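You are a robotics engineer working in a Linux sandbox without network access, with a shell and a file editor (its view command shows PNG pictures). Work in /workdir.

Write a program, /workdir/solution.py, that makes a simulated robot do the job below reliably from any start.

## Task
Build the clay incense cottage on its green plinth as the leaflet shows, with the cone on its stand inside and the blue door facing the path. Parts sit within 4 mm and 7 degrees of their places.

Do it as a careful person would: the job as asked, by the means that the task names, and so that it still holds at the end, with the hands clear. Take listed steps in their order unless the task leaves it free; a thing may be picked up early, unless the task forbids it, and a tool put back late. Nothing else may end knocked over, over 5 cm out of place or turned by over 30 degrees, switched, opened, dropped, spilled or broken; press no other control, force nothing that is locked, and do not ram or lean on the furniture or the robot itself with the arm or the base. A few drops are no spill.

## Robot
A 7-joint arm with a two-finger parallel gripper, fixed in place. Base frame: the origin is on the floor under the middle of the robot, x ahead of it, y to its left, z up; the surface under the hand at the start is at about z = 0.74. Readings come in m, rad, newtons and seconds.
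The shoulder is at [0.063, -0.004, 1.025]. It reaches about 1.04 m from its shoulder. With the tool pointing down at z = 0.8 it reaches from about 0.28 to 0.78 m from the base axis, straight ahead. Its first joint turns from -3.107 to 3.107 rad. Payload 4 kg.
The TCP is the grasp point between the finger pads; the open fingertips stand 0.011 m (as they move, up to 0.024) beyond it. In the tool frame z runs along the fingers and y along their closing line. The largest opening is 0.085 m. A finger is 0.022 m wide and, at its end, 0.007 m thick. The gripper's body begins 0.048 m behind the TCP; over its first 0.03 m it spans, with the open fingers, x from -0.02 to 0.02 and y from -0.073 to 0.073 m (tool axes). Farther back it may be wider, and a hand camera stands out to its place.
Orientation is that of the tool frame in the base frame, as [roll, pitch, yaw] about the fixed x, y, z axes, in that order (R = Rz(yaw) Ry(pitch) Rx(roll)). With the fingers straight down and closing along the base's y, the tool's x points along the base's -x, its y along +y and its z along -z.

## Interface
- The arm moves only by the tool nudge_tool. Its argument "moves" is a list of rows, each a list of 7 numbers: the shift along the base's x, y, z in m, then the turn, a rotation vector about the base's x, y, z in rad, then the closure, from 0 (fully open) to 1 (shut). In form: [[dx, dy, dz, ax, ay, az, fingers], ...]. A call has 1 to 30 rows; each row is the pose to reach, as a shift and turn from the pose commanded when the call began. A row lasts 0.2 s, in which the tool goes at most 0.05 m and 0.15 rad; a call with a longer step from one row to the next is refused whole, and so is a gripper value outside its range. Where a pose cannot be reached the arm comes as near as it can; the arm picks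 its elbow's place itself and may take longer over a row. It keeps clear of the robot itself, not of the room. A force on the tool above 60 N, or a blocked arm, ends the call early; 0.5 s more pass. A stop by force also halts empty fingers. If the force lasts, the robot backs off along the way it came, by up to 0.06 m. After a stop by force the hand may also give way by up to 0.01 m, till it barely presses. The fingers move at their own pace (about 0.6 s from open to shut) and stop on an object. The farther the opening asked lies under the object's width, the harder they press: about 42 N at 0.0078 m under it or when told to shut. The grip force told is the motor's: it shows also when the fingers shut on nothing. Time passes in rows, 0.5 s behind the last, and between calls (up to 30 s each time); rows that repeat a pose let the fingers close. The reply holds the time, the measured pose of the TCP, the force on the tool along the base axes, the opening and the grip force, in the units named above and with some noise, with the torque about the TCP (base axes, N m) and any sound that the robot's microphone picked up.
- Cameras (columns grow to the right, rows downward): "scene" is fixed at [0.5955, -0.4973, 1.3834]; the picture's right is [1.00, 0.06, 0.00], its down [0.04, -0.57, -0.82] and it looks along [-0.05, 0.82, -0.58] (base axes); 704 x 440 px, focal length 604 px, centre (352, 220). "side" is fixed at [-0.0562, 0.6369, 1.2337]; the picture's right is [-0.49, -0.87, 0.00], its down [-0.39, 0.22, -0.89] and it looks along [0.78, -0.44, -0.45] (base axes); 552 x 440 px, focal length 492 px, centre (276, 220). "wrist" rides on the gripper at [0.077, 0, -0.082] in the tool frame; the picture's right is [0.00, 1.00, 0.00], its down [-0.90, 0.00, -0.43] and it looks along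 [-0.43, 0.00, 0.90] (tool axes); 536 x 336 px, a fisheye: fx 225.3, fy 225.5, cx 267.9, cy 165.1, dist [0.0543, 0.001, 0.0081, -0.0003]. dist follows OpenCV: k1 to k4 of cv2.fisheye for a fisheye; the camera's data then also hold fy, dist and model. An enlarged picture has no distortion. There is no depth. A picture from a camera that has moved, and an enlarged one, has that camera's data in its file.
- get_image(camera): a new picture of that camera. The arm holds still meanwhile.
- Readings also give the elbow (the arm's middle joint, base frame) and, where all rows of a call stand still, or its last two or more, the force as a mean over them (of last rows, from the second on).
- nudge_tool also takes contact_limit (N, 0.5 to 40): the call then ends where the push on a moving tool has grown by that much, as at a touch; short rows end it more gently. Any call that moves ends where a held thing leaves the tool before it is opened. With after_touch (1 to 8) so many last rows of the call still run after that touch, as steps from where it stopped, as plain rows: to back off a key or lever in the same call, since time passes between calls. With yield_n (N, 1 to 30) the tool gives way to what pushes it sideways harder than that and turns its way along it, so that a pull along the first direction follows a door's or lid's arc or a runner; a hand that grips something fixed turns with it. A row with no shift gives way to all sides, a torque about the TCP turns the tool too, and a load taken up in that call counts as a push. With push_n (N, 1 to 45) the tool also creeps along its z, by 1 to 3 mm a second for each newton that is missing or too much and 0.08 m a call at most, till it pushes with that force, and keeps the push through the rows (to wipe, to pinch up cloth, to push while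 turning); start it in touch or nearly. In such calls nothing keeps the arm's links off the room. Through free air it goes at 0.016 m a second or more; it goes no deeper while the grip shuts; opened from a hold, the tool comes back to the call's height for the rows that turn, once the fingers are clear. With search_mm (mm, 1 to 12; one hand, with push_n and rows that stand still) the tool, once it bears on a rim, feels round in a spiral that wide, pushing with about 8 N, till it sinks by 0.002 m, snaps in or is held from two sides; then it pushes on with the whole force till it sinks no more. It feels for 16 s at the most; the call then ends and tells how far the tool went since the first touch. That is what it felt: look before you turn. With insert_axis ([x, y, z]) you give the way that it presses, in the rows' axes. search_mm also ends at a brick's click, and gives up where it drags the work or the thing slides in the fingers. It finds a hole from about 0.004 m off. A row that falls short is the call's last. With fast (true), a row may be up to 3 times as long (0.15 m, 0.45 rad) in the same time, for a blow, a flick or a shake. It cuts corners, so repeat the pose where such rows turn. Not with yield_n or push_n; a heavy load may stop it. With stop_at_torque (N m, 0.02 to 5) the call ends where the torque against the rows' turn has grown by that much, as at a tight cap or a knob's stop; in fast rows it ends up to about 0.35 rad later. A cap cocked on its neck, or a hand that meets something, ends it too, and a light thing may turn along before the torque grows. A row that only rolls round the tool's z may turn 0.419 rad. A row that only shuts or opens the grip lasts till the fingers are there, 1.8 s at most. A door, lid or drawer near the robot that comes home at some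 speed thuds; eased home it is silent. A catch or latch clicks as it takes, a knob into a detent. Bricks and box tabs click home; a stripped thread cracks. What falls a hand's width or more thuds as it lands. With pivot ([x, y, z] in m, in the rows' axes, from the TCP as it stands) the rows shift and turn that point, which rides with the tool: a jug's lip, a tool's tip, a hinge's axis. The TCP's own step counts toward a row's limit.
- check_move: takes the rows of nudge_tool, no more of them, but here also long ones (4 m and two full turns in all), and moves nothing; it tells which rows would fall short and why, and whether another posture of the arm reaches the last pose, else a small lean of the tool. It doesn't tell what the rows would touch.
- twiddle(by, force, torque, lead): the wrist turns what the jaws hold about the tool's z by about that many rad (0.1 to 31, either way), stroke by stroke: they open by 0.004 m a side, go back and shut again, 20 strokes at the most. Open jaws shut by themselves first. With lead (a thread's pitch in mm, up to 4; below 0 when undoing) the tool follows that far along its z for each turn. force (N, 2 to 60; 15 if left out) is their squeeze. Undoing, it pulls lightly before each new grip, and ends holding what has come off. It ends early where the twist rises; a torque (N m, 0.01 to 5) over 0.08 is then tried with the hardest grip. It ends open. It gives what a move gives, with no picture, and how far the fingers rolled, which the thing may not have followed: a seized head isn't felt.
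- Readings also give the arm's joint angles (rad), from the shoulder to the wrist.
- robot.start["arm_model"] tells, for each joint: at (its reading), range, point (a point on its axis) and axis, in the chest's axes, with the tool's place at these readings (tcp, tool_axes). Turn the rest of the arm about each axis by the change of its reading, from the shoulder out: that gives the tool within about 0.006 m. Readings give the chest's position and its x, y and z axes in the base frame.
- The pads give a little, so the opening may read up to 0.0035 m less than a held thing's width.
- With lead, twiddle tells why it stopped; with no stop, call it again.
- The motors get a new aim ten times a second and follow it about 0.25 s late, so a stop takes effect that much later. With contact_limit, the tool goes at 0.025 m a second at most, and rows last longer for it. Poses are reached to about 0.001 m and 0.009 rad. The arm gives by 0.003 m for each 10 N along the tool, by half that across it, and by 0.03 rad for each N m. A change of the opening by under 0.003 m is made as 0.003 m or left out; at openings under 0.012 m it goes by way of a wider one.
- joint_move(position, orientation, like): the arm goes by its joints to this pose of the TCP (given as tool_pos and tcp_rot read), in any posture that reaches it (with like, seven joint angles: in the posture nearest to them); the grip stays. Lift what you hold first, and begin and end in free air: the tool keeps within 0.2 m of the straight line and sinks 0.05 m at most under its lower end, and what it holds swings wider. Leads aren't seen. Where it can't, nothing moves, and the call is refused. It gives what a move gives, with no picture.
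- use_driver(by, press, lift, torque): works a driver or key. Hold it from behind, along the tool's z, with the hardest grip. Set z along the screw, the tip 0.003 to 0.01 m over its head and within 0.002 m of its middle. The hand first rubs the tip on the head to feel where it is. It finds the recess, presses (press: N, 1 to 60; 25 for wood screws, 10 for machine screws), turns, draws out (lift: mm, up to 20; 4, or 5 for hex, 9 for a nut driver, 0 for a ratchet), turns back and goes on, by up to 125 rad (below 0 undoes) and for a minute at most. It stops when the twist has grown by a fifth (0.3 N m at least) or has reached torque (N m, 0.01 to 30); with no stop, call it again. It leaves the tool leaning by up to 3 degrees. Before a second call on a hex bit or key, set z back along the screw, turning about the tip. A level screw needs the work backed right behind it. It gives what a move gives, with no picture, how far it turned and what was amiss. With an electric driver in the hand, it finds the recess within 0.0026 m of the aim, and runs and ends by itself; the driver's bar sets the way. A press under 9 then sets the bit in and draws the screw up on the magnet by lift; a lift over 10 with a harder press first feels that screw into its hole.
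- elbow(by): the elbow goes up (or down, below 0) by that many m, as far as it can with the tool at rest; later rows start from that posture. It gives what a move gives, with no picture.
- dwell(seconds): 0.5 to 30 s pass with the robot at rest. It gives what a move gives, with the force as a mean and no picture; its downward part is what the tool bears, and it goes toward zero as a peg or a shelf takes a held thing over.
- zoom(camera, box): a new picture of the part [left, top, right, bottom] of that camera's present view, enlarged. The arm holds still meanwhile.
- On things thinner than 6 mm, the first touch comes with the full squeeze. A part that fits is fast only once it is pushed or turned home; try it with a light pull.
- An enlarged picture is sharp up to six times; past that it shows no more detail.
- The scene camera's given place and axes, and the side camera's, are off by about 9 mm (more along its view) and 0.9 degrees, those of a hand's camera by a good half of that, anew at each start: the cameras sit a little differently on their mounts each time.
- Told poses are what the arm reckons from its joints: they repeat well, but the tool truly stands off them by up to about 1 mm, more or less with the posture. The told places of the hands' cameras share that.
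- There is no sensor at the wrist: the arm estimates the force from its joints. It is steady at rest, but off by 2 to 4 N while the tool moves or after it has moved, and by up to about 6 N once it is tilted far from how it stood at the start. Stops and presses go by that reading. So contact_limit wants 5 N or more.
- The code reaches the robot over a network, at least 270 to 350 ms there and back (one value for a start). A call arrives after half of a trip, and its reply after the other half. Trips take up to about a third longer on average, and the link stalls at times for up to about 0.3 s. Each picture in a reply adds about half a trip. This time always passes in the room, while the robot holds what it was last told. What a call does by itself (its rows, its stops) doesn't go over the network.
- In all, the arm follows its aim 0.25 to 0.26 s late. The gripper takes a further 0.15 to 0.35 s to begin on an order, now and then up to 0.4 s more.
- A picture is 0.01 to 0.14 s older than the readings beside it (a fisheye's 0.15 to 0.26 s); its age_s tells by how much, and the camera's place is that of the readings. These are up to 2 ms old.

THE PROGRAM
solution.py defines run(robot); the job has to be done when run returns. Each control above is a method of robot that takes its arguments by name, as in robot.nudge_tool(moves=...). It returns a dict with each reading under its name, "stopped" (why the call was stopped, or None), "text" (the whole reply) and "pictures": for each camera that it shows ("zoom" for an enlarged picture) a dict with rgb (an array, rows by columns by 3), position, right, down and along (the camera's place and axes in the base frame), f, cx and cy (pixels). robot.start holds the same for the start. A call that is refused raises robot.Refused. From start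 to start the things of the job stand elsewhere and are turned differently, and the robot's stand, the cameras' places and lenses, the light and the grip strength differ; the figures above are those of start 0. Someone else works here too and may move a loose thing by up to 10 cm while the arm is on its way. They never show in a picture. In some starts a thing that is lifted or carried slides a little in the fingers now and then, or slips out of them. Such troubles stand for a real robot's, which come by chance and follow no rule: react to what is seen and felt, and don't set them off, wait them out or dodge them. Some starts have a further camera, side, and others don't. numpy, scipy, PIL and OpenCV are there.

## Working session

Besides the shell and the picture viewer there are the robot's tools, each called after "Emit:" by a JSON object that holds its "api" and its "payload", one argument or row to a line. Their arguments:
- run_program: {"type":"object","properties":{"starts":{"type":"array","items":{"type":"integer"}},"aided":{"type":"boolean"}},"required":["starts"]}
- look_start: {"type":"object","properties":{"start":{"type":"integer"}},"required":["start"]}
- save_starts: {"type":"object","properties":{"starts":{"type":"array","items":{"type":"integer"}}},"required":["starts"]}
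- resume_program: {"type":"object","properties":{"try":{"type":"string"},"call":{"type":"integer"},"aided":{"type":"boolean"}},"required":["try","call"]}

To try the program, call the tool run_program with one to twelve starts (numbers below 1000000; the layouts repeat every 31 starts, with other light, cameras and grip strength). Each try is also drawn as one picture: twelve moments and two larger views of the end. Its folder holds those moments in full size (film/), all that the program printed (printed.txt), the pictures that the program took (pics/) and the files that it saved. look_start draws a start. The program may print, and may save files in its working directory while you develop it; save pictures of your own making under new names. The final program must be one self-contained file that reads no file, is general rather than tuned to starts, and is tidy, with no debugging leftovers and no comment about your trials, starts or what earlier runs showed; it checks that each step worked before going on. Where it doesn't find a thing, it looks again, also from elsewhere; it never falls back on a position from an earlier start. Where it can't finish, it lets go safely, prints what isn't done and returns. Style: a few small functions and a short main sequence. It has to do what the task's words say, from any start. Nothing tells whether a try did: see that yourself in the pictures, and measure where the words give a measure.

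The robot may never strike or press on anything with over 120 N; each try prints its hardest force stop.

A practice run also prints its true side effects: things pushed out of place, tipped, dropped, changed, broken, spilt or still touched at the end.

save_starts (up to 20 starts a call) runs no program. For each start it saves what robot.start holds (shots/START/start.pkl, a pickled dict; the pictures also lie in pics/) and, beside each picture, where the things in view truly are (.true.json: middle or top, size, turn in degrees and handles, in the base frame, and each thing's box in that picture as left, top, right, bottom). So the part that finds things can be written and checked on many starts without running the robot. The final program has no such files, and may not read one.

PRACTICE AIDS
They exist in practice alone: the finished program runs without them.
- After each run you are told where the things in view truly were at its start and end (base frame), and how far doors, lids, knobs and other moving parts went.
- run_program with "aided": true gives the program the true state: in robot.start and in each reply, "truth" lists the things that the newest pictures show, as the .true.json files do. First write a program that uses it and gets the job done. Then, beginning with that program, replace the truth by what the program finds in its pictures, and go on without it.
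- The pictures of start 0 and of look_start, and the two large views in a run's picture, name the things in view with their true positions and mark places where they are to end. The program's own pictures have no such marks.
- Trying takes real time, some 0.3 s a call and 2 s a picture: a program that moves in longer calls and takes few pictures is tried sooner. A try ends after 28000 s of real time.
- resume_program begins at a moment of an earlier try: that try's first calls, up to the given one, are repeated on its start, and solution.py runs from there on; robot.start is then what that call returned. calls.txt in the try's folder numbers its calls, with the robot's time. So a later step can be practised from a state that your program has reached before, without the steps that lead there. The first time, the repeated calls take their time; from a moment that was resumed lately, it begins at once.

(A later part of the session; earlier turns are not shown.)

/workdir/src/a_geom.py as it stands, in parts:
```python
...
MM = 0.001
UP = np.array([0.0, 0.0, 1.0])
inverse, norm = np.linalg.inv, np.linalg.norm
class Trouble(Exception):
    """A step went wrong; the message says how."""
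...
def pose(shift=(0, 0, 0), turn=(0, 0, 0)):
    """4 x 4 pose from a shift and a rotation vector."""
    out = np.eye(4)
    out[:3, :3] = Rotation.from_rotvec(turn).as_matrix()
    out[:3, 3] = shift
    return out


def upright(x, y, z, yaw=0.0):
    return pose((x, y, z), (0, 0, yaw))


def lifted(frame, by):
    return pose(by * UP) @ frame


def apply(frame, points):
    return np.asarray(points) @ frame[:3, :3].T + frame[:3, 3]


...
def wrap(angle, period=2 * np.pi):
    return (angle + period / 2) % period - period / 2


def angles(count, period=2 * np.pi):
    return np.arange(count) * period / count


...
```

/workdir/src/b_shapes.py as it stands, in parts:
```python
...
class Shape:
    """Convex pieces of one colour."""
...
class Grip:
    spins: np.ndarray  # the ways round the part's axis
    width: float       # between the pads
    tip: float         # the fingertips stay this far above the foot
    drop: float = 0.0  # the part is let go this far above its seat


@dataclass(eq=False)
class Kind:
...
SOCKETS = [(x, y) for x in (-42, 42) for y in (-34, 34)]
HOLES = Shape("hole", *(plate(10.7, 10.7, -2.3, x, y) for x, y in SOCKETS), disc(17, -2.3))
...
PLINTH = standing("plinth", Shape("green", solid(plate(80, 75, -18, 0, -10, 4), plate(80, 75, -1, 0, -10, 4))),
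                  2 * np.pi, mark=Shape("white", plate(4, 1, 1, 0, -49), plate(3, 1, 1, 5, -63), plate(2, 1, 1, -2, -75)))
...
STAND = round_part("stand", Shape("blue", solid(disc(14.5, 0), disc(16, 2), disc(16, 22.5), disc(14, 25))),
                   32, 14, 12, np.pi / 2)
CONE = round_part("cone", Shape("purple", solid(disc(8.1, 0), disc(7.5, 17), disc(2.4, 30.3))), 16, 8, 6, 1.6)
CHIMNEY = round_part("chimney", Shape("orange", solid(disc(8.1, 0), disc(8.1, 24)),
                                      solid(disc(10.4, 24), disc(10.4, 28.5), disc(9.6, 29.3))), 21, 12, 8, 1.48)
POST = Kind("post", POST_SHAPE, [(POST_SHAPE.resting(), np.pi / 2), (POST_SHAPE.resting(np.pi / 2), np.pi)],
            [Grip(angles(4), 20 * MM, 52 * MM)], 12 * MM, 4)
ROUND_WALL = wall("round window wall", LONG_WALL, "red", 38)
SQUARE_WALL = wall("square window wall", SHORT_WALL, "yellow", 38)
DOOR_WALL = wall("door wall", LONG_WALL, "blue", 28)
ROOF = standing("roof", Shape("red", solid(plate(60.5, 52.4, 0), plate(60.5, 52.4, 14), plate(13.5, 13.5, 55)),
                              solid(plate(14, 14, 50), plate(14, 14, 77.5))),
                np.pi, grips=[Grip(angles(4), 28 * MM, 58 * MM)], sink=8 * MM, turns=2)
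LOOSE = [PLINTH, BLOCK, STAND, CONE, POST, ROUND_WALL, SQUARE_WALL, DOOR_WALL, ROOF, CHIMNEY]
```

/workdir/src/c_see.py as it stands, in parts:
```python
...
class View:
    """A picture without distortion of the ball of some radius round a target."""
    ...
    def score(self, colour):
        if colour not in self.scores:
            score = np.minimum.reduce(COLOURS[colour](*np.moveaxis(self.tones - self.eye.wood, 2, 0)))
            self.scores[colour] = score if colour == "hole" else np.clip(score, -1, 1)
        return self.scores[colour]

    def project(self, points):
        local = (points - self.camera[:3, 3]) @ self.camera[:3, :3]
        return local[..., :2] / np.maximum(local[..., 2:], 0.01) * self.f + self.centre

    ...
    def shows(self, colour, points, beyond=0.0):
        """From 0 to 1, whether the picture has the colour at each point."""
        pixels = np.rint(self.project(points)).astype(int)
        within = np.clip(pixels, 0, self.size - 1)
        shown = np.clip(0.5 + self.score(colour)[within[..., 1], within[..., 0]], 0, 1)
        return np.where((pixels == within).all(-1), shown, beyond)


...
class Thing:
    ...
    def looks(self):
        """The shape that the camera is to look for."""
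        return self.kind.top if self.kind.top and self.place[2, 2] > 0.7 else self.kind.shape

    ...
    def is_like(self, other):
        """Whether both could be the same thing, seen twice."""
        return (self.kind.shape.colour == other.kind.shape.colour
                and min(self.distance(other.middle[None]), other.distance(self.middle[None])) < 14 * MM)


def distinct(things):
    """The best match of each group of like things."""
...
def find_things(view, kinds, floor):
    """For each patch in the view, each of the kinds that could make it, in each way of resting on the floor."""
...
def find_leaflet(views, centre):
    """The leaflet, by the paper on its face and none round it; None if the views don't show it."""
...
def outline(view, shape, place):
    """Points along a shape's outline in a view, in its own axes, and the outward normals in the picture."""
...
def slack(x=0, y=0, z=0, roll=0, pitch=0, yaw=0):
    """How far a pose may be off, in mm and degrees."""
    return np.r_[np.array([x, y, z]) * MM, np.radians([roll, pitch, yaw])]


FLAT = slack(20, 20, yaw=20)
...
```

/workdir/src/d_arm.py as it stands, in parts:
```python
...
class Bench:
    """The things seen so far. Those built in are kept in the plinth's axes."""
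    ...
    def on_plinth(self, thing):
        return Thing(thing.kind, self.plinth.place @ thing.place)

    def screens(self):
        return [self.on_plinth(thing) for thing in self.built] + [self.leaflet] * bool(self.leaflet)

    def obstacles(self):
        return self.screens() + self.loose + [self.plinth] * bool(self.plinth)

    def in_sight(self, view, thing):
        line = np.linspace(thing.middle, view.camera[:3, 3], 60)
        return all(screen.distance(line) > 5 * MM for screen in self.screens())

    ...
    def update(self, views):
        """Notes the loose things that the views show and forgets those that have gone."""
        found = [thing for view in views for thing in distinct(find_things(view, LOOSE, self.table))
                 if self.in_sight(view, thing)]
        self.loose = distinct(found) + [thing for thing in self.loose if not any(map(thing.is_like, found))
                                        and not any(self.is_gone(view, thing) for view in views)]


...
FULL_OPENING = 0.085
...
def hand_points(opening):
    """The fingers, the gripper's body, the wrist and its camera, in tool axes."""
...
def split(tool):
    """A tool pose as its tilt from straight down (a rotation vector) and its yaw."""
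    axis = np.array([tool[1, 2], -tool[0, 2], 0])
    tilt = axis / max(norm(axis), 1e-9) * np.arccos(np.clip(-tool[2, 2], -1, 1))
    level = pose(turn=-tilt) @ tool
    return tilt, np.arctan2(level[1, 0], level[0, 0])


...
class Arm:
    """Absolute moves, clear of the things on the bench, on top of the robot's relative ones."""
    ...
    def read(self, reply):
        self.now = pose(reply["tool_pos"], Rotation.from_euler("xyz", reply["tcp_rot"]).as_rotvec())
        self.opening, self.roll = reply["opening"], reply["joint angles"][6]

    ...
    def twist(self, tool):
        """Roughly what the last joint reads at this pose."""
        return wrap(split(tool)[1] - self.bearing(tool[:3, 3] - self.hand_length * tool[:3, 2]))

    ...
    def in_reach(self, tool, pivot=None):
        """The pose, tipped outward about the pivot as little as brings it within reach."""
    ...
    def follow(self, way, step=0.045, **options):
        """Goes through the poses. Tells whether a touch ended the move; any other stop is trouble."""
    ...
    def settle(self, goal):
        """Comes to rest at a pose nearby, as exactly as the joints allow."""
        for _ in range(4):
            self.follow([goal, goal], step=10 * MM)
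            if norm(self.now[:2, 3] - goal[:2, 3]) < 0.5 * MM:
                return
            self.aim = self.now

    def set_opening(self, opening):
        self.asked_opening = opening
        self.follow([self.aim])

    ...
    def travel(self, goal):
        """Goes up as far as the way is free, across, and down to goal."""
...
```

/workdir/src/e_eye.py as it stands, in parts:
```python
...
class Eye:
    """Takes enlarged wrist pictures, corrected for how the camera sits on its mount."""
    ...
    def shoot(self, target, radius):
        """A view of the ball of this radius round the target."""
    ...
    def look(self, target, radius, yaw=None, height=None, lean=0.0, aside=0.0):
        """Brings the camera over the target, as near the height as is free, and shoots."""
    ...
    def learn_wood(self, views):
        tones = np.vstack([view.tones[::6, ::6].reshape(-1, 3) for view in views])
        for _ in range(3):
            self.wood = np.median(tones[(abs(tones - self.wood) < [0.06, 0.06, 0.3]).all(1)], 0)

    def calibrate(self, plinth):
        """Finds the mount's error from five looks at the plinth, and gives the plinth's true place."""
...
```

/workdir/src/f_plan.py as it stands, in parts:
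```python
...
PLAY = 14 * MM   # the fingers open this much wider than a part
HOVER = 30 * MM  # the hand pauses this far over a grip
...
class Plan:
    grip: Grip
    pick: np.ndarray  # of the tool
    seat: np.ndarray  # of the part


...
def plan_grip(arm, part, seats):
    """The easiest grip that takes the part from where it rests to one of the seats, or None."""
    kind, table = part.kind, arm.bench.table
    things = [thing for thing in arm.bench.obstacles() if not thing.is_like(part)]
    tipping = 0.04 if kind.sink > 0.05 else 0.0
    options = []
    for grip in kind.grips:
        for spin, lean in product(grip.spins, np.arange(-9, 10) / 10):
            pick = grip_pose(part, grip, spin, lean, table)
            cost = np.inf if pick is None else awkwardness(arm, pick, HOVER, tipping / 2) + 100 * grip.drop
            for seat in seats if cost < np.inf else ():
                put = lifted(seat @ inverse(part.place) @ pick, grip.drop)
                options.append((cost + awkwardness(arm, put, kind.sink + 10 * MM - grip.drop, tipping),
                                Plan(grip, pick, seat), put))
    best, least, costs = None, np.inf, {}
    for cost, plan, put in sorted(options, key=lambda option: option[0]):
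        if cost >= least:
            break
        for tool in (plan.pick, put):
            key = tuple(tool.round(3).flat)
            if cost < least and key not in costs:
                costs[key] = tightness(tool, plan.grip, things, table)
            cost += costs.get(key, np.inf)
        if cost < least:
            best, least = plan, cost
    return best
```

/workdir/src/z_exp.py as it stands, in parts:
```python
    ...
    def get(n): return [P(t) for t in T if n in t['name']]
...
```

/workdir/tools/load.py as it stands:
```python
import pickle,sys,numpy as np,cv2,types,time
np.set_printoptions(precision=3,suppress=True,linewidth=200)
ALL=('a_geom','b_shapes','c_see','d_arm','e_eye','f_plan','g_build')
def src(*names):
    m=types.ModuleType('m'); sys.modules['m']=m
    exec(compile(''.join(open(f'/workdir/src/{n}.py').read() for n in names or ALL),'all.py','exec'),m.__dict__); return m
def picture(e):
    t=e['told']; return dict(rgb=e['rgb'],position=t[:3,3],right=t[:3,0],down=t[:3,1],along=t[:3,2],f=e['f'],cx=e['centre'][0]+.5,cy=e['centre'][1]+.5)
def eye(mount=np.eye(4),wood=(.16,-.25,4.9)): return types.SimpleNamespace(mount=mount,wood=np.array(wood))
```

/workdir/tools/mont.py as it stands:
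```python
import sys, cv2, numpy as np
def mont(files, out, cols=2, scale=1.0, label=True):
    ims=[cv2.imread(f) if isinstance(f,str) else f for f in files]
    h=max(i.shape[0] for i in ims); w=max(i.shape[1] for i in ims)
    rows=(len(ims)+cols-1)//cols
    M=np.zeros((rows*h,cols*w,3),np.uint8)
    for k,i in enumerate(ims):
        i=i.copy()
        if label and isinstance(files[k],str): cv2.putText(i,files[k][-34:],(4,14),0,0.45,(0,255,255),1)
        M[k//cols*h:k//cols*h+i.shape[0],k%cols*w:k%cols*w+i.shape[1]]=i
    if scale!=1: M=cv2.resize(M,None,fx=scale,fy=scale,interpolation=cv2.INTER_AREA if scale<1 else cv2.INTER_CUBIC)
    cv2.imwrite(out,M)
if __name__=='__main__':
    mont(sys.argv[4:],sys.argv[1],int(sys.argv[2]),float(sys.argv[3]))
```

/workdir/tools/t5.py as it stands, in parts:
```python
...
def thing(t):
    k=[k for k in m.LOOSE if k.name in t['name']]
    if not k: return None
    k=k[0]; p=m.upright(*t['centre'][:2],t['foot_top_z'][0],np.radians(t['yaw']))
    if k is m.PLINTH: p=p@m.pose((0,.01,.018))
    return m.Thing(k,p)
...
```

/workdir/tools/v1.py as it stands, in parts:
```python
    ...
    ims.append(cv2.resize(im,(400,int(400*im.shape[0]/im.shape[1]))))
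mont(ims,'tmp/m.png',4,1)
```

```bash
cd /workdir && python - <<'E'
p='/workdir/src/b_shapes.py'; s=open(p).read()
s=s.replace("""    drop: float = 0.0  # the part is let go this far above its seat
""","""    drop: float = 0.0  # the part is let go this far above its seat
    lean: float = -0.9  # the hand leans no farther back than this, so that the camera sees past the part
""")
s=s.replace("32, 14, 12, np.pi / 2","32, 15, 12, np.pi / 2").replace("16, 8, 6, 1.6","16, 9, 6, 1.6")
s=s.replace("Grip(angles(4), 28 * MM, 58 * MM)","Grip(angles(4), 28 * MM, 58 * MM, lean=0.0)")
open(p,'w').write(s)
p='/workdir/src/f_plan.py'; s=open(p).read()
s=s.replace("np.arange(-9, 10) / 10","np.arange(grip.lean, 0.95, 0.1)")
s=s.replace('''    pick: np.ndarray  # of the tool
    seat: np.ndarray  # of the part
''','''    tool: np.ndarray  # in the part's axes
    seat: np.ndarray
''')
s=s.replace("Plan(grip, pick, seat), put))","Plan(grip, inverse(part.place) @ pick, seat), (pick, put)))")
s=s.replace("for cost, plan, put in sorted","for cost, plan, tools in sorted").replace("for tool in (plan.pick, put):","for tool in tools:")
open(p,'w').write(s)
E
cat > src/g_build.py <<'E'


# ---------------------------------------------------------------- finding the parts

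def survey(eye, turn=0.0):
    """Views of all of the table within reach, from well over the leaflet."""
    shoulder, views = eye.arm.shoulder, []
    for reach, bearings in ((0.40, (80, 45, 10, -25)), (0.64, (-35, -10, 15, 40, 65)), (0.84, (55, 35, 15, -5, -25))):
        for bearing in np.radians(bearings) + turn:
            spot = [shoulder[0] + reach * np.cos(bearing), shoulder[1] + reach * np.sin(bearing), eye.arm.bench.table]
            views.append(eye.look(np.array(spot), 0.25, height=0.44))
    return views


def take_stock(eye, bench, attempt):
    """Finds the leaflet, the plinth and the parts, and learns the camera's errors on the way."""
    views = survey(eye, 0.1 * attempt)
    eye.learn_wood(views)
    bench.leaflet, bench.loose = find_leaflet(views, np.mean([view.target for view in views], 0)), []
    bench.update(views)
    plinths = bench.like(PLINTH)
    if not plinths or not bench.leaflet:
        raise Trouble("the plinth or the leaflet is not to be seen")
    bench.plinth = eye.calibrate(plinths[0])
    bench.table = bench.plinth.place[2, 3] + PLINTH.shape.points[:, 2].min()
    bench.leaflet, bench.loose = find_leaflet(views, np.r_[bench.leaflet.place[:2, 3], bench.table]), []
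    bench.update(views)


def look_round(eye, point):
    return eye.look(np.r_[point[:2], eye.arm.bench.table], 0.2, height=0.34)


def look_at(eye, thing, yaw=None, margin=8 * MM, **where):
    return eye.look(apply(thing.place, thing.looks.middle), thing.looks.radius + margin, yaw, **where)


def measured(view, thing, freedom=FLAT, reaches=(4, 2, 1, 0.8)):
    """The thing where its edges are in the view, or None if too few of them are there."""
    place, share = fit(view, thing.looks, thing.place, freedom, reaches)
    return Thing(thing.kind, place, share) if share > 0.55 else None


def inspect(eye, guess, kind):
    """The part of this kind that a close look finds at the guess, or None."""
    view = look_at(eye, guess, margin=25 * MM)
    things = [thing for thing in find_things(view, [kind], eye.arm.bench.table) if thing.is_like(guess)]
    part = max(filter(None, (measured(view, thing) for thing in things)), key=lambda t: t.match, default=None)
    if part and kind.mark:
        yaw = eye.arm.bearing(part.middle)
        yaw += wrap(np.arctan2(part.place[1, 0], part.place[0, 0]) - yaw, np.pi)
        view = eye.look(part.middle, 0.05, yaw, 0.18, aside=0.09)
        if view.shows(kind.mark.colour, apply(part.place, kind.mark.points)).mean() < 0.3:
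            return None
    return part


def loose_parts(eye, bench, kind):
    """Yields the loose parts of a kind, each freshly seen; when none is left, it looks all over the table again."""
    for turn in (0.0, 0.15, -0.15):
        if turn:
            bench.update(survey(eye, turn))
        for known in bench.like(kind):
            bench.update([look_round(eye, known.middle)])
            for guess in bench.like(kind, known.middle):
                part = inspect(eye, guess, kind)
                if part:
                    yield part


# ---------------------------------------------------------------- handling the parts

PECKS = sorted(product(np.arange(-4, 5) * 0.8 * MM, repeat=2), key=lambda p: np.hypot(p[0] / 1.5, p[1]))[:25]


def slide_seen(eye, arm):
    """How far down its own axis the held part appears to have slid."""
    held = Thing(arm.held.kind, arm.now @ arm.held.place)
    view = eye.shoot(held.middle, held.kind.shape.radius + 12 * MM)
    place, _ = fit(view, held.kind.shape, held.place, slack(0.3, 1, 20), (8, 5, 3, 1.5, 0.8), arm.now)
    return (inverse(held.place) @ place)[2, 3]


def pick_up(eye, arm, part, plan):
    """Grips the part, after a last look from over it and one from just above the grip."""
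    arm.asked_opening = plan.grip.width + PLAY
    part = measured(look_at(eye, part, split(part.place @ plan.tool)[1]), part)
    if not part:
        raise Trouble("it has been moved")
    tool = part.place @ plan.tool
    arm.travel(arm.in_reach(lifted(tool, HOVER)))
    arm.settle(arm.in_reach(lifted(tool, HOVER)))
    seen = measured(eye.shoot(part.middle, part.kind.shape.radius + 10 * MM), part)
    if not seen or norm(seen.middle - part.middle) > 3 * MM:
        raise Trouble("it has been moved")
    if arm.follow([arm.in_reach(tool)], 10 * MM, contact_limit=8) and arm.now[2, 3] > tool[2, 3] + 3 * MM:
        raise Trouble("something is in the fingers' way")
    arm.set_opening(0.0)
    if not -5 * MM < arm.opening - plan.grip.width < 3 * MM or arm.opening < 2.5 * MM:
        arm.set_opening(plan.grip.width + PLAY)
        raise Trouble("the fingers did not close on it")
    place = inverse(plan.tool)
    place[[0, 2], 3] = (inverse(arm.now) @ part.place)[[0, 2], 3]
    arm.held = Thing(part.kind, place)
    arm.bench.loose = [thing for thing in arm.bench.loose if not thing.is_like(part)]


def insert(eye, arm, seat, sink, unslid):
    """Lowers the held part till it stands on its seat, feeling round for the way in. Tells whether it got there."""
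    def over(offset, height):
        foot = pose(apply(upright(0, 0, height, split(arm.aim)[1]), [*offset, 0])) @ seat
        return arm.in_reach(foot @ inverse(arm.held.place), foot[:3, 3])

    def lower(offset, force):
        heights = np.r_[np.arange((arm.now @ arm.held.place)[2, 3] - seat[2, 3], -0.01, -0.005)[1:], -0.012]
        arm.follow([over(offset, height) for height in heights], contact_limit=force)
        return (arm.now @ arm.held.place)[2, 3] - seat[2, 3]

    arm.travel(over((0, 0), sink + 20 * MM))
    for offset in PECKS:
        arm.follow([over(offset, sink + 15 * MM)] * 2)
        slide = slide_seen(eye, arm) - unslid
        if abs(slide) > 2 * MM:
            arm.held.place = arm.held.place @ pose(slide * UP)
        arm.settle(over(offset, sink + 6 * MM))
        height = lower(offset, 6)
        if 3 * MM < height < sink - 2 * MM:
            height = lower(offset, 10)
        if height < min(sink / 2 + 1.5 * MM, 14 * MM):
            return True
    return False


def let_go(arm):
    arm.held = None
    arm.set_opening(min(arm.opening + PLAY, FULL_OPENING))


# ---------------------------------------------------------------- the cottage

def leaflet_steps():
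    """Each part where it belongs, in the plinth's axes, with the things that its seat is found by."""
    def at(kind, x, y, z, yaw=0.0):
        return Thing(kind, upright(x * MM, y * MM, z * MM, yaw))

    holes = [at(Kind("hole", Shape("hole", rim), []), 0, 0, 0) for rim in HOLES.pieces]
    stand, roof, posts = at(STAND, 0, 0, -12), at(ROOF, 0, 0, 60), [at(POST, x, y, -12) for x, y in SOCKETS]
    return [(stand, holes[4:]), (at(CONE, 0, 0, 7), [stand]), *((post, [hole]) for post, hole in zip(posts, holes)),
            (at(ROUND_WALL, 0, 34, 0), posts[1::2]), (at(SQUARE_WALL, -42, 0, 0, np.pi / 2), posts[:2]),
            (at(SQUARE_WALL, 42, 0, 0, np.pi / 2), posts[2:]), (at(DOOR_WALL, 0, -34, 0), posts[::2]),
            (roof, posts[::3]), (at(CHIMNEY, 0, 0, 130), [roof])]


def find_plinth(eye, bench):
    """Finds the plinth anew near where it was."""
    view = look_round(eye, bench.plinth.middle)
    for guess in distinct(find_things(view, [PLINTH], bench.table)):
        plinth = measured(look_at(eye, guess), guess)
        if plinth:
            bench.plinth = plinth
            return
    raise Trouble("the plinth is not to be seen")


def seat_shift(eye, bench, guides, yaw):
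    """How far the guides stand from where they are thought to be, as a pose; None if one isn't there."""
    shifts = []
    for guide in map(bench.on_plinth, guides):
        seen = measured(look_at(eye, guide, yaw), guide, slack(20, 20, yaw=3))
        if not seen:
            return None
        shifts.append(seen.middle - guide.middle)
    return pose(np.mean(shifts, 0))


def build_in(eye, arm, bench, target, guides):
    """Fetches a part, puts it in its seat and checks that it stands there."""
    kind = target.kind
    for part in loose_parts(eye, bench, kind):
        plan = plan_grip(arm, part, [bench.plinth.place @ target.place @ upright(0, 0, 0, a) for a in angles(kind.turns)])
        if plan:
            break
    else:
        raise Trouble("none is to be seen where the hand can take it")
    pick_up(eye, arm, part, plan)
    unslid = slide_seen(eye, arm)
    shift = seat_shift(eye, bench, guides, split(plan.seat @ plan.tool)[1])
    if shift is None or not insert(eye, arm, lifted(shift @ plan.seat, plan.grip.drop), kind.sink - plan.grip.drop, unslid):
        insert(eye, arm, part.place, 13 * MM, unslid)
        let_go(arm)
        bench.loose.append(part)
        find_plinth(eye, bench)
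        raise Trouble("it did not go into its seat")
    let_go(arm)
    bench.built.append(target)
    placed = Thing(kind, shift @ bench.on_plinth(target).place)
    seen = measured(look_at(eye, placed, split(arm.aim)[1]), placed)
    if not seen or norm(seen.middle - placed.middle) > 3 * MM:
        bench.built.pop()
        bench.loose.append(seen or placed)
        raise Trouble("it does not stand in its seat")


def persist(what, step, times):
    """Repeats a step till it works."""
    for attempt in range(times):
        try:
            return step(attempt)
        except Trouble as trouble:
            print(f"{what}: {trouble}")
    raise Trouble(f"{what} failed {times} times")


def run(robot):
    bench = Bench()
    arm = Arm(robot, bench)
    eye = Eye(robot, arm)
    steps = leaflet_steps()
    try:
        persist("looking over the table", lambda attempt: take_stock(eye, bench, attempt), 3)
        for target, guides in steps:
            persist(target.kind.name, lambda _: build_in(eye, arm, bench, target, guides), 5)
        print("The cottage is built.")
    except (Trouble, robot.Refused) as trouble:
        print(f"Stopped, as {trouble}. Not built in:", ", ".join(t.kind.name for t, _ in steps[len(bench.built):]))
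E
python - <<'E'
p='/workdir/src/d_arm.py'; s=open(p).read()
s=s.replace('''    def in_sight(self''','''    def like(self, kind, near=None):
        """The loose things that could be of this kind, the likeliest first."""
        things = [thing for thing in self.loose if thing.kind.shape.colour == kind.shape.colour]
        if near is None:
            return sorted(things, key=lambda thing: (thing.kind is not kind, -thing.match))
        return sorted((thing for thing in things if norm(thing.middle - near) < 0.14),
                      key=lambda thing: (thing.kind is not kind, norm(thing.middle - near)))

    def in_sight(self''')
s=s.replace("""        return self.screens() + self.loose + [self.plinth] * bool(self.plinth)""","""        things = self.screens() + self.loose
        return [thing for thing in things if thing.kind is not PLINTH] + [self.plinth] if self.plinth else things""")
open(p,'w').write(s)
E
cat > src/z_dev.py <<'E'


# ==== dev wrapper
import pickle, time, traceback, builtins
np.set_printoptions(precision=3, suppress=True, linewidth=200)
_LOG, _TXT, _R = [], [], {}
def _say(*a):
    _TXT.append('%6.1f ' % _R.get('clock', 0) + ' '.join(str(x) for x in a))
_print = builtins.print
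def print(*a):
    _say('PRINT', *a); _print('%.0f' % _R.get('clock', 0), *a)
def _truth(kind, point):
    c = [t for t in _R.get('truth') or [] if kind.name in t['name']]
    return min(c, key=lambda t: norm(np.array(t['centre']) - point), default=None)
def _desc(t):
    if t is None: return 'None'
    tr = _truth(t.kind, t.middle)
    return '%s %s y%.0f %sq%.2f' % (t.kind.name, t.middle, np.degrees(np.arctan2(t.place[1, 0], t.place[0, 0])), 'LYING ' if t.place[2, 2] < .8 else '', t.match) + (
        ' err %s y%s t%s' % (((t.middle - tr['centre']) * 1000).round(0), tr.get('yaw'), tr.get('tilt')) if tr else '')
def _wrap(name, after):
    f = globals()[name]
    def g(*a, **k):
        r = f(*a, **k); after(r, *a, **k); return r
    globals()[name] = g
_shoot = Eye.shoot
def _shoot2(self, target, radius):
    v = _shoot(self, target, radius); fr = traceback.extract_stack()
    tag = '/'.join(f.name for f in fr[-6:-1] if f.name not in ('look', 'look_at', 'g', '<lambda>', 'persist', '<listcomp>', 'run', 'build_in'))
    _LOG.append(dict(tag=tag, jpg=cv2.imencode('.png' if _PNG else '.jpg', _R['rgb'], [] if _PNG else [1, 97])[1], told=v.told, f=v.f, centre=v.centre, target=target, radius=radius, mount=self.mount, wood=self.wood,
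                     tool=self.arm.now, truth=_R.get('truth'), clock=_R['clock'], call=_R['n'], held=self.arm.held and (self.arm.held.kind.name, self.arm.held.place), fits=[]))
    v.n = len(_LOG) - 1
    return v
_PNG = False
Eye.shoot = _shoot2
_fit = fit
def fit(view, shape, place, *a, **k):
    r = _fit(view, shape, place, *a, **k); _LOG[view.n]['fits'].append(dict(colour=shape.colour, pieces=shape.pieces, start=place, end=r[0], share=r[1])); return r
_wrap('measured', lambda r, view, thing, *a, **k: _say('   #%d' % view.n, _LOG[view.n]['tag'], _desc(r) if r else 'FAILED %s q%.2f' % (thing.kind.name, _LOG[view.n]['fits'][-1]['share']), 'd', ((r.middle - thing.middle) * 1000).round(1) if r else ''))
_wrap('inspect', lambda r, eye, guess, kind: _say(' inspect', _desc(guess), '->', bool(r)))
_wrap('plan_grip', lambda r, arm, part, seats: _say(' plan', r and 'tilt %.2f twists %.1f %.1f drop %s' % (np.arccos(min(1, -(part.place @ r.tool)[2, 2])), arm.twist(part.place @ r.tool), arm.twist(r.seat @ r.tool), r.grip.drop)))
def _sl(r, eye, arm):
    tr = _truth(arm.held.kind, arm.now[:3, 3])
    _say('   #%d slide %.1f q%.2f open %.1f' % (len(_LOG) - 1, r * 1000, _LOG[-1]['fits'][-1]['share'], arm.opening * 1000), tr and ((apply(inverse(arm.now), tr['centre']) - arm.held.middle) * 1000).round(1), tr and tr.get('tilt'))
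_wrap('slide_seen', _sl)
def _ts(r, eye, bench, attempt):
    _say('stock: table %.4f' % bench.table, 'mount', eye.mount[:3, 3], 'wood', eye.wood, 'leaflet', bench.leaflet.place[:2, 3], '%.2f' % bench.leaflet.match)
    T = _R['truth']; _R['truth'] = _R['start']
    for t in bench.loose: _say('     ', _desc(t))
    _R['truth'] = T
_wrap('take_stock', _ts)
_insert = insert
def insert(eye, arm, seat, *a):
    _R['seat'] = (arm, seat); _R['pecks'] = 0
    try: return _insert(eye, arm, seat, *a)
    finally: _R['seat'] = None; _R.setdefault('np', []).append(_R['pecks'])
_build = build_in
def build_in(eye, arm, bench, target, guides):
    _say('==', target.kind.name, 'call', _R['n']); return _build(eye, arm, bench, target, guides)
class _Robot:
    def __init__(self, robot):
        self.r, self.start, self.Refused = robot, robot.start, robot.Refused
        _R.update(n=0, clock=0, truth=robot.start.get('truth'), start=robot.start.get('truth'), last={})
    def __getattr__(self, name):
        def call(**k):
            r = getattr(self.r, name)(**k); _R['n'] += 1; _R['clock'] = r.get('clock', _R['clock'])
            if name == 'zoom':
                _R['rgb'] = r['pictures']['zoom']['rgb']; _R['truth'] = r.get('truth')
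            else:
                touch = 'as much as was asked' in str(r['stopped'])
                if r['stopped'] and not touch or 'reach' in r['text'] or 'sound' in r or 'hear' in r['text']:
                    _say('   !!', _R['n'], r['stopped'], r.get('sound'), np.round(r['tool_pos'], 3), r['opening'], np.round(r['wrist_force'], 0))
                if 'contact_limit' in k and _R.get('seat'):
                    arm, seat = _R['seat']; _R['pecks'] += 1
                    now = pose(r['tool_pos'], Rotation.from_euler('xyz', r['tcp_rot']).as_rotvec())
                    _say('   peck', k['contact_limit'], ((now @ arm.held.place - seat)[:3, 3] * 1000).round(1), touch, np.round(r['wrist_force'], 0))
            return r
        return call
_run = run
def run(robot):
    t0 = time.time()
    try: _run(_Robot(robot))
    except Exception:
        _say(traceback.format_exc()); _print(traceback.format_exc()[-600:])
    finally:
        _print('pecks', _R.get('np'), 'pics', len(_LOG), 'real %.0f' % (time.time() - t0))
        pickle.dump(_LOG, open('log.pkl', 'wb')); open('log.txt', 'w').write('\n'.join(_TXT) + '\n')
E
cat > build.sh <<'E'
#!/bin/sh
cd /workdir
cat src/a_geom.py src/b_shapes.py src/c_see.py src/d_arm.py src/e_eye.py src/f_plan.py src/g_build.py > solution.py
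[ "$1" = final ] || cat src/z_dev.py >> solution.py
python -c "import ast;ast.parse(open('solution.py').read())" && wc -l solution.py
E
chmod +x build.sh; mv src/z_exp.py src/z_cap.py src/z_mov.py old/; ./build.sh; python -c "
import sys; sys.path.insert(0,'tools')
from load import *
m=src(); print(len(m.hand_points(.03)), [ (round(a*1e3,1),round(b*1e3,1)) for a,b in m.PECKS[:25]])"
```

```text
1090 solution.py
3926 [(np.float64(0.0), np.float64(0.0)), (np.float64(-0.8), np.float64(0.0)), (np.float64(0.8), np.float64(0.0)), (np.float64(0.0), np.float64(-0.8)), (np.float64(0.0), np.float64(0.8)), (np.float64(-0.8), np.float64(-0.8)), (np.float64(-0.8), np.float64(0.8)), (np.float64(0.8), np.float64(-0.8)), (np.float64(0.8), np.float64(0.8)), (np.float64(-1.6), np.float64(0.0)), (np.float64(1.6), np.float64(0.0)), (np.float64(-1.6), np.float64(-0.8)), (np.float64(-1.6), np.float64(0.8)), (np.float64(1.6), np.float64(-0.8)), (np.float64(1.6), np.float64(0.8)), (np.float64(-2.4), np.float64(0.0)), (np.float64(0.0), np.float64(-1.6)), (np.float64(0.0), np.float64(1.6)), (np.float64(2.4), np.float64(0.0)), (np.float64(-0.8), np.float64(-1.6)), (np.float64(-0.8), np.float64(1.6)), (np.float64(0.8), np.float64(-1.6)), (np.float64(0.8), np.float64(1.6)), (np.float64(-2.4), np.float64(-0.8)), (np.float64(-2.4), np.float64(0.8))]
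```

Emit:
{"api": "run_program", "payload": {
  "starts": [5,6],
  "aided": true
}}

```text
start 5: the program ran to its end; ended at 691 s after 449 calls; force stops 0; side effects: none; picture: runs/014_start5/film.png
truly, at the start (base frame, m): cottage plinth middle [0.552, 0.161, 0.75], turned -47.0 degrees; grooved post middle [0.663, 0.394, 0.78], turned -31.0 degrees; grooved post middle [0.725, 0.086, 0.78], turned -129.0 degrees; grooved post middle [0.716, 0.012, 0.78], turned -28.0 degrees; grooved post middle [0.851, 0.08, 0.78], turned 79.0 degrees; square window wall middle [0.453, 0.449, 0.778], turned 47.0 degrees; door wall middle [0.483, 0.42, 0.778], turned 47.0 degrees; square window wall middle [0.514, 0.392, 0.778], turned 47.0 degrees; round window wall middle [0.545, 0.363, 0.778], turned 47.0 degrees; incense stand middle [0.68, 0.256, 0.752], turned 133.0 degrees; incense cone middle [0.698, 0.529, 0.755], turned -170.0 degrees; cottage roof middle [0.759, 0.206, 0.779], turned -140.0 degrees; cottage chimney middle [0.636, 0.303, 0.755], turned 125.0 degrees
truly, at the end (base frame, m): cottage plinth middle [0.552, 0.161, 0.75], turned -47.0 degrees; grooved post middle [0.563, 0.114, 0.786], turned -47.0 degrees; grooved post middle [0.613, 0.16, 0.786], turned -137.0 degrees; grooved post middle [0.555, 0.222, 0.786], turned 44.0 degrees; grooved post middle [0.506, 0.176, 0.786], turned 133.0 degrees; square window wall middle [0.531, 0.198, 0.791], turned 43.0 degrees; door wall middle [0.535, 0.146, 0.791], turned -47.0 degrees; square window wall middle [0.588, 0.138, 0.791], turned 43.0 degrees; round window wall middle [0.584, 0.192, 0.791], turned -47.0 degrees; incense stand middle [0.56, 0.168, 0.758], turned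 174.0 degrees; incense cone middle [0.559, 0.169, 0.78], turned 179.0 degrees; cottage roof middle [0.56, 0.169, 0.857], turned 133.0 degrees; cottage chimney middle [0.56, 0.17, 0.903], turned 107.0 degrees; slotted drying block middle [0.499, 0.406, 0.749], turned -43.0 degrees
690 The cottage is built.
pecks [1, 1, 1, 1, 1, 1, 2, 1, 2, 2, 1, 3] pics 127 real 1072

start 6: the program ran to its end; ended at 700 s after 445 calls; force stops 0; side effects: none; picture: runs/014_start6/film.png
truly, at the start (base frame, m): cottage plinth middle [0.583, 0.23, 0.75], turned -45.0 degrees; grooved post middle [0.729, 0.251, 0.78], turned -50.0 degrees; grooved post middle [0.563, 0.084, 0.78], turned 52.0 degrees; grooved post middle [0.445, 0.277, 0.78], turned 85.0 degrees; grooved post middle [0.482, 0.337, 0.78], turned -145.0 degrees; square window wall middle [0.273, 0.404, 0.778], turned 58.0 degrees; door wall middle [0.309, 0.382, 0.778], turned 58.0 degrees; square window wall middle [0.344, 0.36, 0.778], turned 58.0 degrees; round window wall middle [0.38, 0.337, 0.778], turned 58.0 degrees; incense stand middle [0.69, 0.299, 0.752], turned 34.0 degrees; incense cone middle [0.401, 0.475, 0.755], turned -71.0 degrees; cottage roof middle [0.765, 0.118, 0.779], turned -53.0 degrees; cottage chimney middle [0.487, 0.163, 0.755], turned 28.0 degrees
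truly, at the end (base frame, m): cottage plinth middle [0.583, 0.23, 0.75], turned -45.0 degrees; grooved post middle [0.645, 0.231, 0.786], turned -44.0 degrees; grooved post middle [0.536, 0.242, 0.786], turned 45.0 degrees; grooved post middle [0.584, 0.29, 0.786], turned 135.0 degrees; grooved post middle [0.596, 0.182, 0.786], turned -135.0 degrees; square window wall middle [0.621, 0.207, 0.791], turned 45.0 degrees; door wall middle [0.566, 0.211, 0.791], turned -45.0 degrees; square window wall middle [0.56, 0.266, 0.791], turned 45.0 degrees; round window wall middle [0.615, 0.26, 0.791], turned -45.0 degrees; incense stand middle [0.591, 0.236, 0.758], turned 73.0 degrees; incense cone middle [0.591, 0.236, 0.78], turned -106.0 degrees; cottage roof middle [0.591, 0.237, 0.857], turned -45.0 degrees; cottage chimney middle [0.591, 0.237, 0.903], turned -30.0 degrees; slotted drying block middle [0.327, 0.371, 0.749], turned -32.0 degrees; cottage leaflet middle [0.758, 0.494, 0.873], turned -42.0 degrees
458 square window wall: it has been moved
699 The cottage is built.
pecks [1, 1, 1, 1, 1, 1, 1, 1, 1, 1, 1, 1] pics 129 real 1065
```

```bash
cd /workdir && cut -c1-190 runs/014_start6/log.txt | head -60; grep -n -B8 -A8 "PRINT square" runs/014_start6/log.txt | cut -c1-190
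```

```text
 108.4 stock: table 0.7392 mount [ 0.     0.005 -0.007] wood [ 0.158 -0.248  4.944] leaflet [0.759 0.49 ] 0.72
 108.4       plinth [0.583 0.228 0.748] y-44 q1.15 err [ 0. -2. -2.] y-45.0 t0
 108.4       roof [0.765 0.119 0.778] y130 q0.96 err [-0.  1. -1.] y-53.0 t0
 108.4       square window wall [0.273 0.403 0.777] y58 q0.96 err [ 0. -1. -1.] y58.0 t0
 108.4       stand [0.689 0.299 0.755] y125 LYING q0.87 err [-1.  0.  3.] y34.0 t0
 108.4       square window wall [0.344 0.357 0.777] y58 q0.87 err [-0. -3. -1.] y58.0 t0
 108.4       post [0.481 0.336 0.779] y28 q0.86 err [-1. -1. -1.] y-145.0 t0
 108.4       door wall [0.309 0.38  0.777] y58 q0.83 err [-0. -2. -1.] y58.0 t0
 108.4       post [0.729 0.251 0.779] y48 q0.82 err [-0.  0. -1.] y-50.0 t0
 108.4       chimney [0.487 0.163 0.754] y0 q0.81 err [-0.  0. -1.] y28.0 t0
 108.4       post [0.561 0.082 0.779] y42 q0.80 err [-2. -2. -1.] y52.0 t0
 108.4       post [0.445 0.277 0.779] y83 q0.80 err [-0.  0. -1.] y85.0 t0
 108.4       round window wall [0.379 0.336 0.777] y58 q0.79 err [-1. -1. -1.] y58.0 t0
 108.4       cone [0.4   0.474 0.754] y0 q0.78 err [-1. -1. -1.] y-71.0 t0
 108.4 == stand call 58
 130.2    #20 loose_parts/inspect stand [0.69  0.298 0.752] y-1 q0.99 err [-0. -1. -0.] y34.0 t0 d [0.1 0.  0. ]
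 130.2    #20 loose_parts/inspect FAILED stand q0.29 d 
 130.2  inspect stand [0.69  0.299 0.752] y0 q0.93 err [ 0. -0. -0.] y34.0 t0 -> True
 130.2  plan tilt 0.00 twists -0.7 0.1 drop 0.0
 136.9    #21 pick_up stand [0.69  0.298 0.752] y6 q0.99 err [-0. -1. -0.] y34.0 t0 d [-0.3 -0.   0. ]
 144.8    #22 pick_up stand [0.69  0.298 0.752] y6 q0.89 err [-0. -1. -0.] y34.0 t0 d [ 0.2 -0.4  0. ]
 149.3    #23 slide -0.3 q0.83 open 32.0 [ 0.6  0.3 -1.3] 0
 154.4    #24 seat_shift hole [0.59  0.236 0.755] y-53 q0.98 d [-0.2  0.2  0. ]
 158.7    #25 slide -0.2 q0.88 open 32.0 [-0.   0.2 -1.1] 1
 162.5    peck 6 [ 0.3 -0.4  0.2] True [-0.  0.  1.]
 167.5    #26  stand [0.59  0.235 0.758] y-60 q0.99 err [ 0. -1. -0.] y73.0 t0 d [ 0.3 -1.1  0. ]
 167.5 == cone call 88
 176.7    #28 loose_parts/inspect cone [0.4   0.474 0.754] y20 q0.98 err [-1. -1. -1.] y-71.0 t0 d [ 0.1 -0.   0. ]
 176.7  inspect cone [0.401 0.474 0.754] y0 q0.77 err [-0. -1. -1.] y-71.0 t0 -> True
 176.7  plan tilt 0.10 twists -0.1 0.1 drop 0.0
 182.4    #29 pick_up cone [0.4   0.474 0.754] y36 q0.99 err [-1. -1. -1.] y-71.0 t0 d [0.  0.1 0. ]
 186.8    #30 pick_up cone [0.401 0.474 0.754] y36 q0.99 err [-0. -1. -1.] y-71.0 t0 d [ 0.1 -0.3  0. ]
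 190.8    #31 slide -2.9 q0.82 open 14.7 [ 0.8  0.2 -1.7] 1
 196.3    #32 seat_shift stand [0.59  0.235 0.758] y-43 q0.99 err [ 0. -1. -0.] y73.0 t0 d [-0.1 -0.8  0. ]
 200.4    #33 slide -4.0 q0.83 open 14.7 [ 0.7 -0.5 -2.1] 1
 205.4    peck 6 [ 1.1  0.2 -0.4] True [-1. -0.  1.]
 210.3    #34  cone [0.591 0.235 0.779] y-45 q0.99 err [-0. -1. -1.] y-106.0 t0 d [0.7 0.3 0. ]
 210.3 == post call 116
 219.7    #36 loose_parts/inspect post [0.563 0.083 0.779] y52 q0.95 err [-0. -1. -1.] y52.0 t0 d [0.3 0.3 0. ]
 219.7  inspect post [0.562 0.083 0.779] y55 q0.77 err [-1. -1. -1.] y52.0 t0 -> True
 219.7  plan tilt 0.00 twists 0.7 0.3 drop 0.0
 224.5    #37 pick_up post [0.563 0.083 0.779] y52 q0.95 err [-0. -1. -1.] y52.0 t0 d [ 0.2 -0.1  0. ]
 229.7    #38 pick_up post [0.563 0.083 0.779] y53 q0.98 err [-0. -1. -1.] y52.0 t0 d [0.1 0.1 0. ]
 233.7    #39 slide -0.8 q0.89 open 20.0 [ 0.7 -0.5 -1.1] 1
 238.3    #40 seat_shift hole [0.536 0.242 0.755] y-45 q0.99 d [-0.4  0.1  0. ]
 242.3    #41 slide -2.5 q0.87 open 20.0 [ 1.3 -0.  -1.7] 0
 249.9    peck 6 [-0.4  0.1 -0.1] True [-1. -0.  1.]
 254.5    #42  post [0.536 0.241 0.785] y-44 q0.89 err [-0. -2. -1.] y45.0 t0 d [-0.2 -0.2  0. ]
 254.5 == post call 147
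 264.4    #44 loose_parts/inspect post [0.445 0.276 0.779] y86 q0.98 err [ 0. -1. -1.] y85.0 t0 d [0.3 0.1 0. ]
 264.4  inspect post [0.445 0.276 0.779] y83 q0.80 err [ 0. -1. -1.] y85.0 t0 -> True
 264.4  plan tilt 0.00 twists -0.7 0.3 drop 0.0
 269.1    #45 pick_up post [0.445 0.276 0.779] y86 q0.99 err [-0. -1. -1.] y85.0 t0 d [-0.2  0.1  0. ]
 272.9    #46 pick_up post [0.445 0.276 0.779] y86 q0.98 err [-0. -1. -1.] y85.0 t0 d [-0.4 -0.4  0. ]
 277.0    #47 slide -0.6 q0.79 open 20.0 [ 0.   0.  -1.1] 1
 282.3    #48 seat_shift hole [0.584 0.29  0.755] y-45 q0.96 d [-0.3  0.1  0. ]
 286.4    #49 slide -1.6 q0.85 open 20.0 [ 0.2  0.1 -1.3] 1
 291.5    peck 6 [ 0.7  0.4 -0. ] True [-0. -0.  1.]
 296.3    #50  post [0.584 0.289 0.785] y-45 q0.88 err [ 0. -1. -1.] y135.0 t0 d [ 0.  -0.5  0. ]
 296.3 == post call 175
92- 427.3    peck 6 [-0.4 -0.6  0.2] True [-1. -0.  1.]
93- 432.0    #76  round window wall [0.614 0.259 0.79 ] y-45 q0.87 err [-0. -0. -1.] y-45.0 t0 d [-0.5 -1.2  0. ]
94- 432.0 == square window wall call 267
95- 443.8    #78 loose_parts/inspect square window wall [0.274 0.403 0.777] y58 q0.98 err [ 1. -1. -1.] y58.0 t0 d [-0.2 -0.4  0. ]
96- 448.4  inspect square window wall [0.273 0.403 0.777] y58 q0.77 err [-0. -1. -1.] y58.0 t0 -> True
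97- 448.4  plan tilt 0.00 twists -0.1 0.3 drop 0.0
98- 452.1    #80 pick_up square window wall [0.273 0.403 0.777] y58 q0.98 err [ 0. -1. -1.] y58.0 t0 d [-0.2 -0.   0. ]
99- 457.5    #81 pick_up FAILED square window wall q0.42 d 
100: 457.5 PRINT square window wall: it has been moved
101- 457.5 == square window wall call 283
102- 466.6    #83 loose_parts/inspect square window wall [0.344 0.358 0.777] y58 q0.98 err [ 0. -1. -1.] y58.0 t0 d [ 0. -0.  0.]
103- 471.3  inspect square window wall [0.345 0.358 0.777] y58 q0.77 err [ 1. -1. -1.] y58.0 t0 -> True
104- 471.3  plan tilt 0.00 twists 0.1 0.3 drop 0.0
105- 475.0    #85 pick_up square window wall [0.344 0.358 0.777] y58 q0.99 err [ 0. -1. -1.] y58.0 t0 d [-0.  0.  0.]
106- 479.0    #86 pick_up square window wall [0.345 0.359 0.777] y58 q0.63 err [ 1. -0. -1.] y58.0 t0 d [0.6 0.5 0. ]
107- 483.1    #87 slide 0.2 q0.81 open 6.0 [ 0.7  0.5 -1.1] 0
108- 487.9    #88 seat_shift post [0.536 0.242 0.785] y-45 q0.91 err [-0. -1. -1.] y45.0 t0 d [-0.5  0.2  0. ]
```

View /workdir/runs/014_start6/film.png

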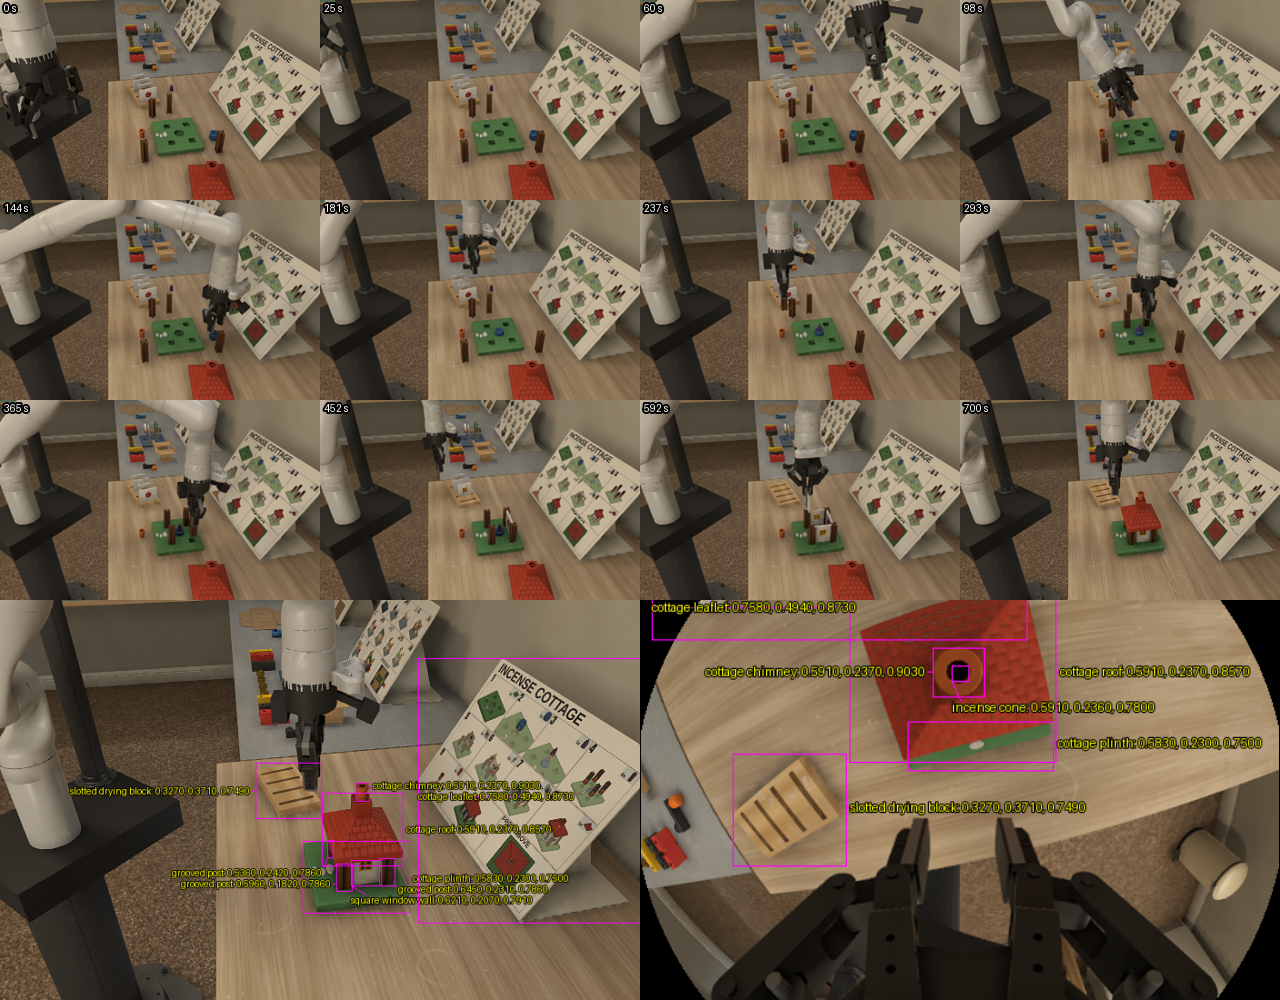

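```bash
cd /workdir && cat > tools/show.py <<'E'
"""show.py RUN:N[:colour] ... -> tmp/m.png"""
import sys; sys.path.insert(0,'tools')
from load import *
from mont import mont
import functools
m=src()
@functools.cache
def log(run): 
    import glob; return pickle.load(open(glob.glob(f'runs/{run}/log.pkl' if '_' in run else f'runs/*_start{run}/log.pkl')[0] if '_' in run else sorted(glob.glob(f'runs/*_start{run}/log.pkl'))[-1],'rb'))
def view(e,L=None):
    e['rgb']=cv2.imdecode(e['jpg'],1); z=L[-1] if L else e
    return m.View(picture(e),eye(z['mount'],z['wood']),e['target'],e['radius'])
if __name__=='__main__':
    ims=[]; W=400 if len(sys.argv)>3 else 600
    for spec in sys.argv[1:]:
        r,n,*c=spec.split(':'); L=log(r); e=L[int(n)]; v=view(e,L); im=e['rgb'][...,::-1].copy()
        if c and c[0]!='-': im=cv2.cvtColor(np.uint8(np.clip(v.score(c[0])*127+128,0,255)),cv2.COLOR_GRAY2BGR)
        for f in e['fits'] if c!=['-'] else []:
            pts,_=m.outline(v,m.Shape(f['colour'],*f['pieces']),f['end'])
            for p in v.project(m.apply(f['end'],pts)): cv2.circle(im,tuple(np.int32(p.round()).tolist()),1,(0,255,255),-1)
        k=W/max(im.shape[:2]); im=cv2.resize(im,None,fx=k,fy=k,interpolation=cv2.INTER_AREA)
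        cv2.putText(im,spec+' '+e['tag'][-22:]+' '+' '.join('%.2f'%f['share'] for f in e['fits']),(4,14),0,.45,(255,255,0),1); ims.append(im)
    mont(ims,'tmp/m.png',min(4,len(ims)),1)
E
grep -h "pick_up.*wall" runs/014_*/log.txt | awk '{print $2,$(NF-10),$(NF-9),$(NF-8),$0}' | grep -o "#[0-9]* pick_up\|q0\.[0-9]*" | tr '\n' ' '; python tools/show.py 6:81 6:81:bright 6:81:white 6:86
```

```text
#70 pick_up q0.99 #71 pick_up q0.67 #80 pick_up q0.99 #81 pick_up q0.69 #90 pick_up q0.97 #91 pick_up q0.68 #101 pick_up q0.98 #102 pick_up q0.74 #70 pick_up q0.98 #71 pick_up q0.64 #80 pick_up q0.98 awk: cmd. line:1: (FILENAME=- FNR=12) fatal: attempt to access field -1
```

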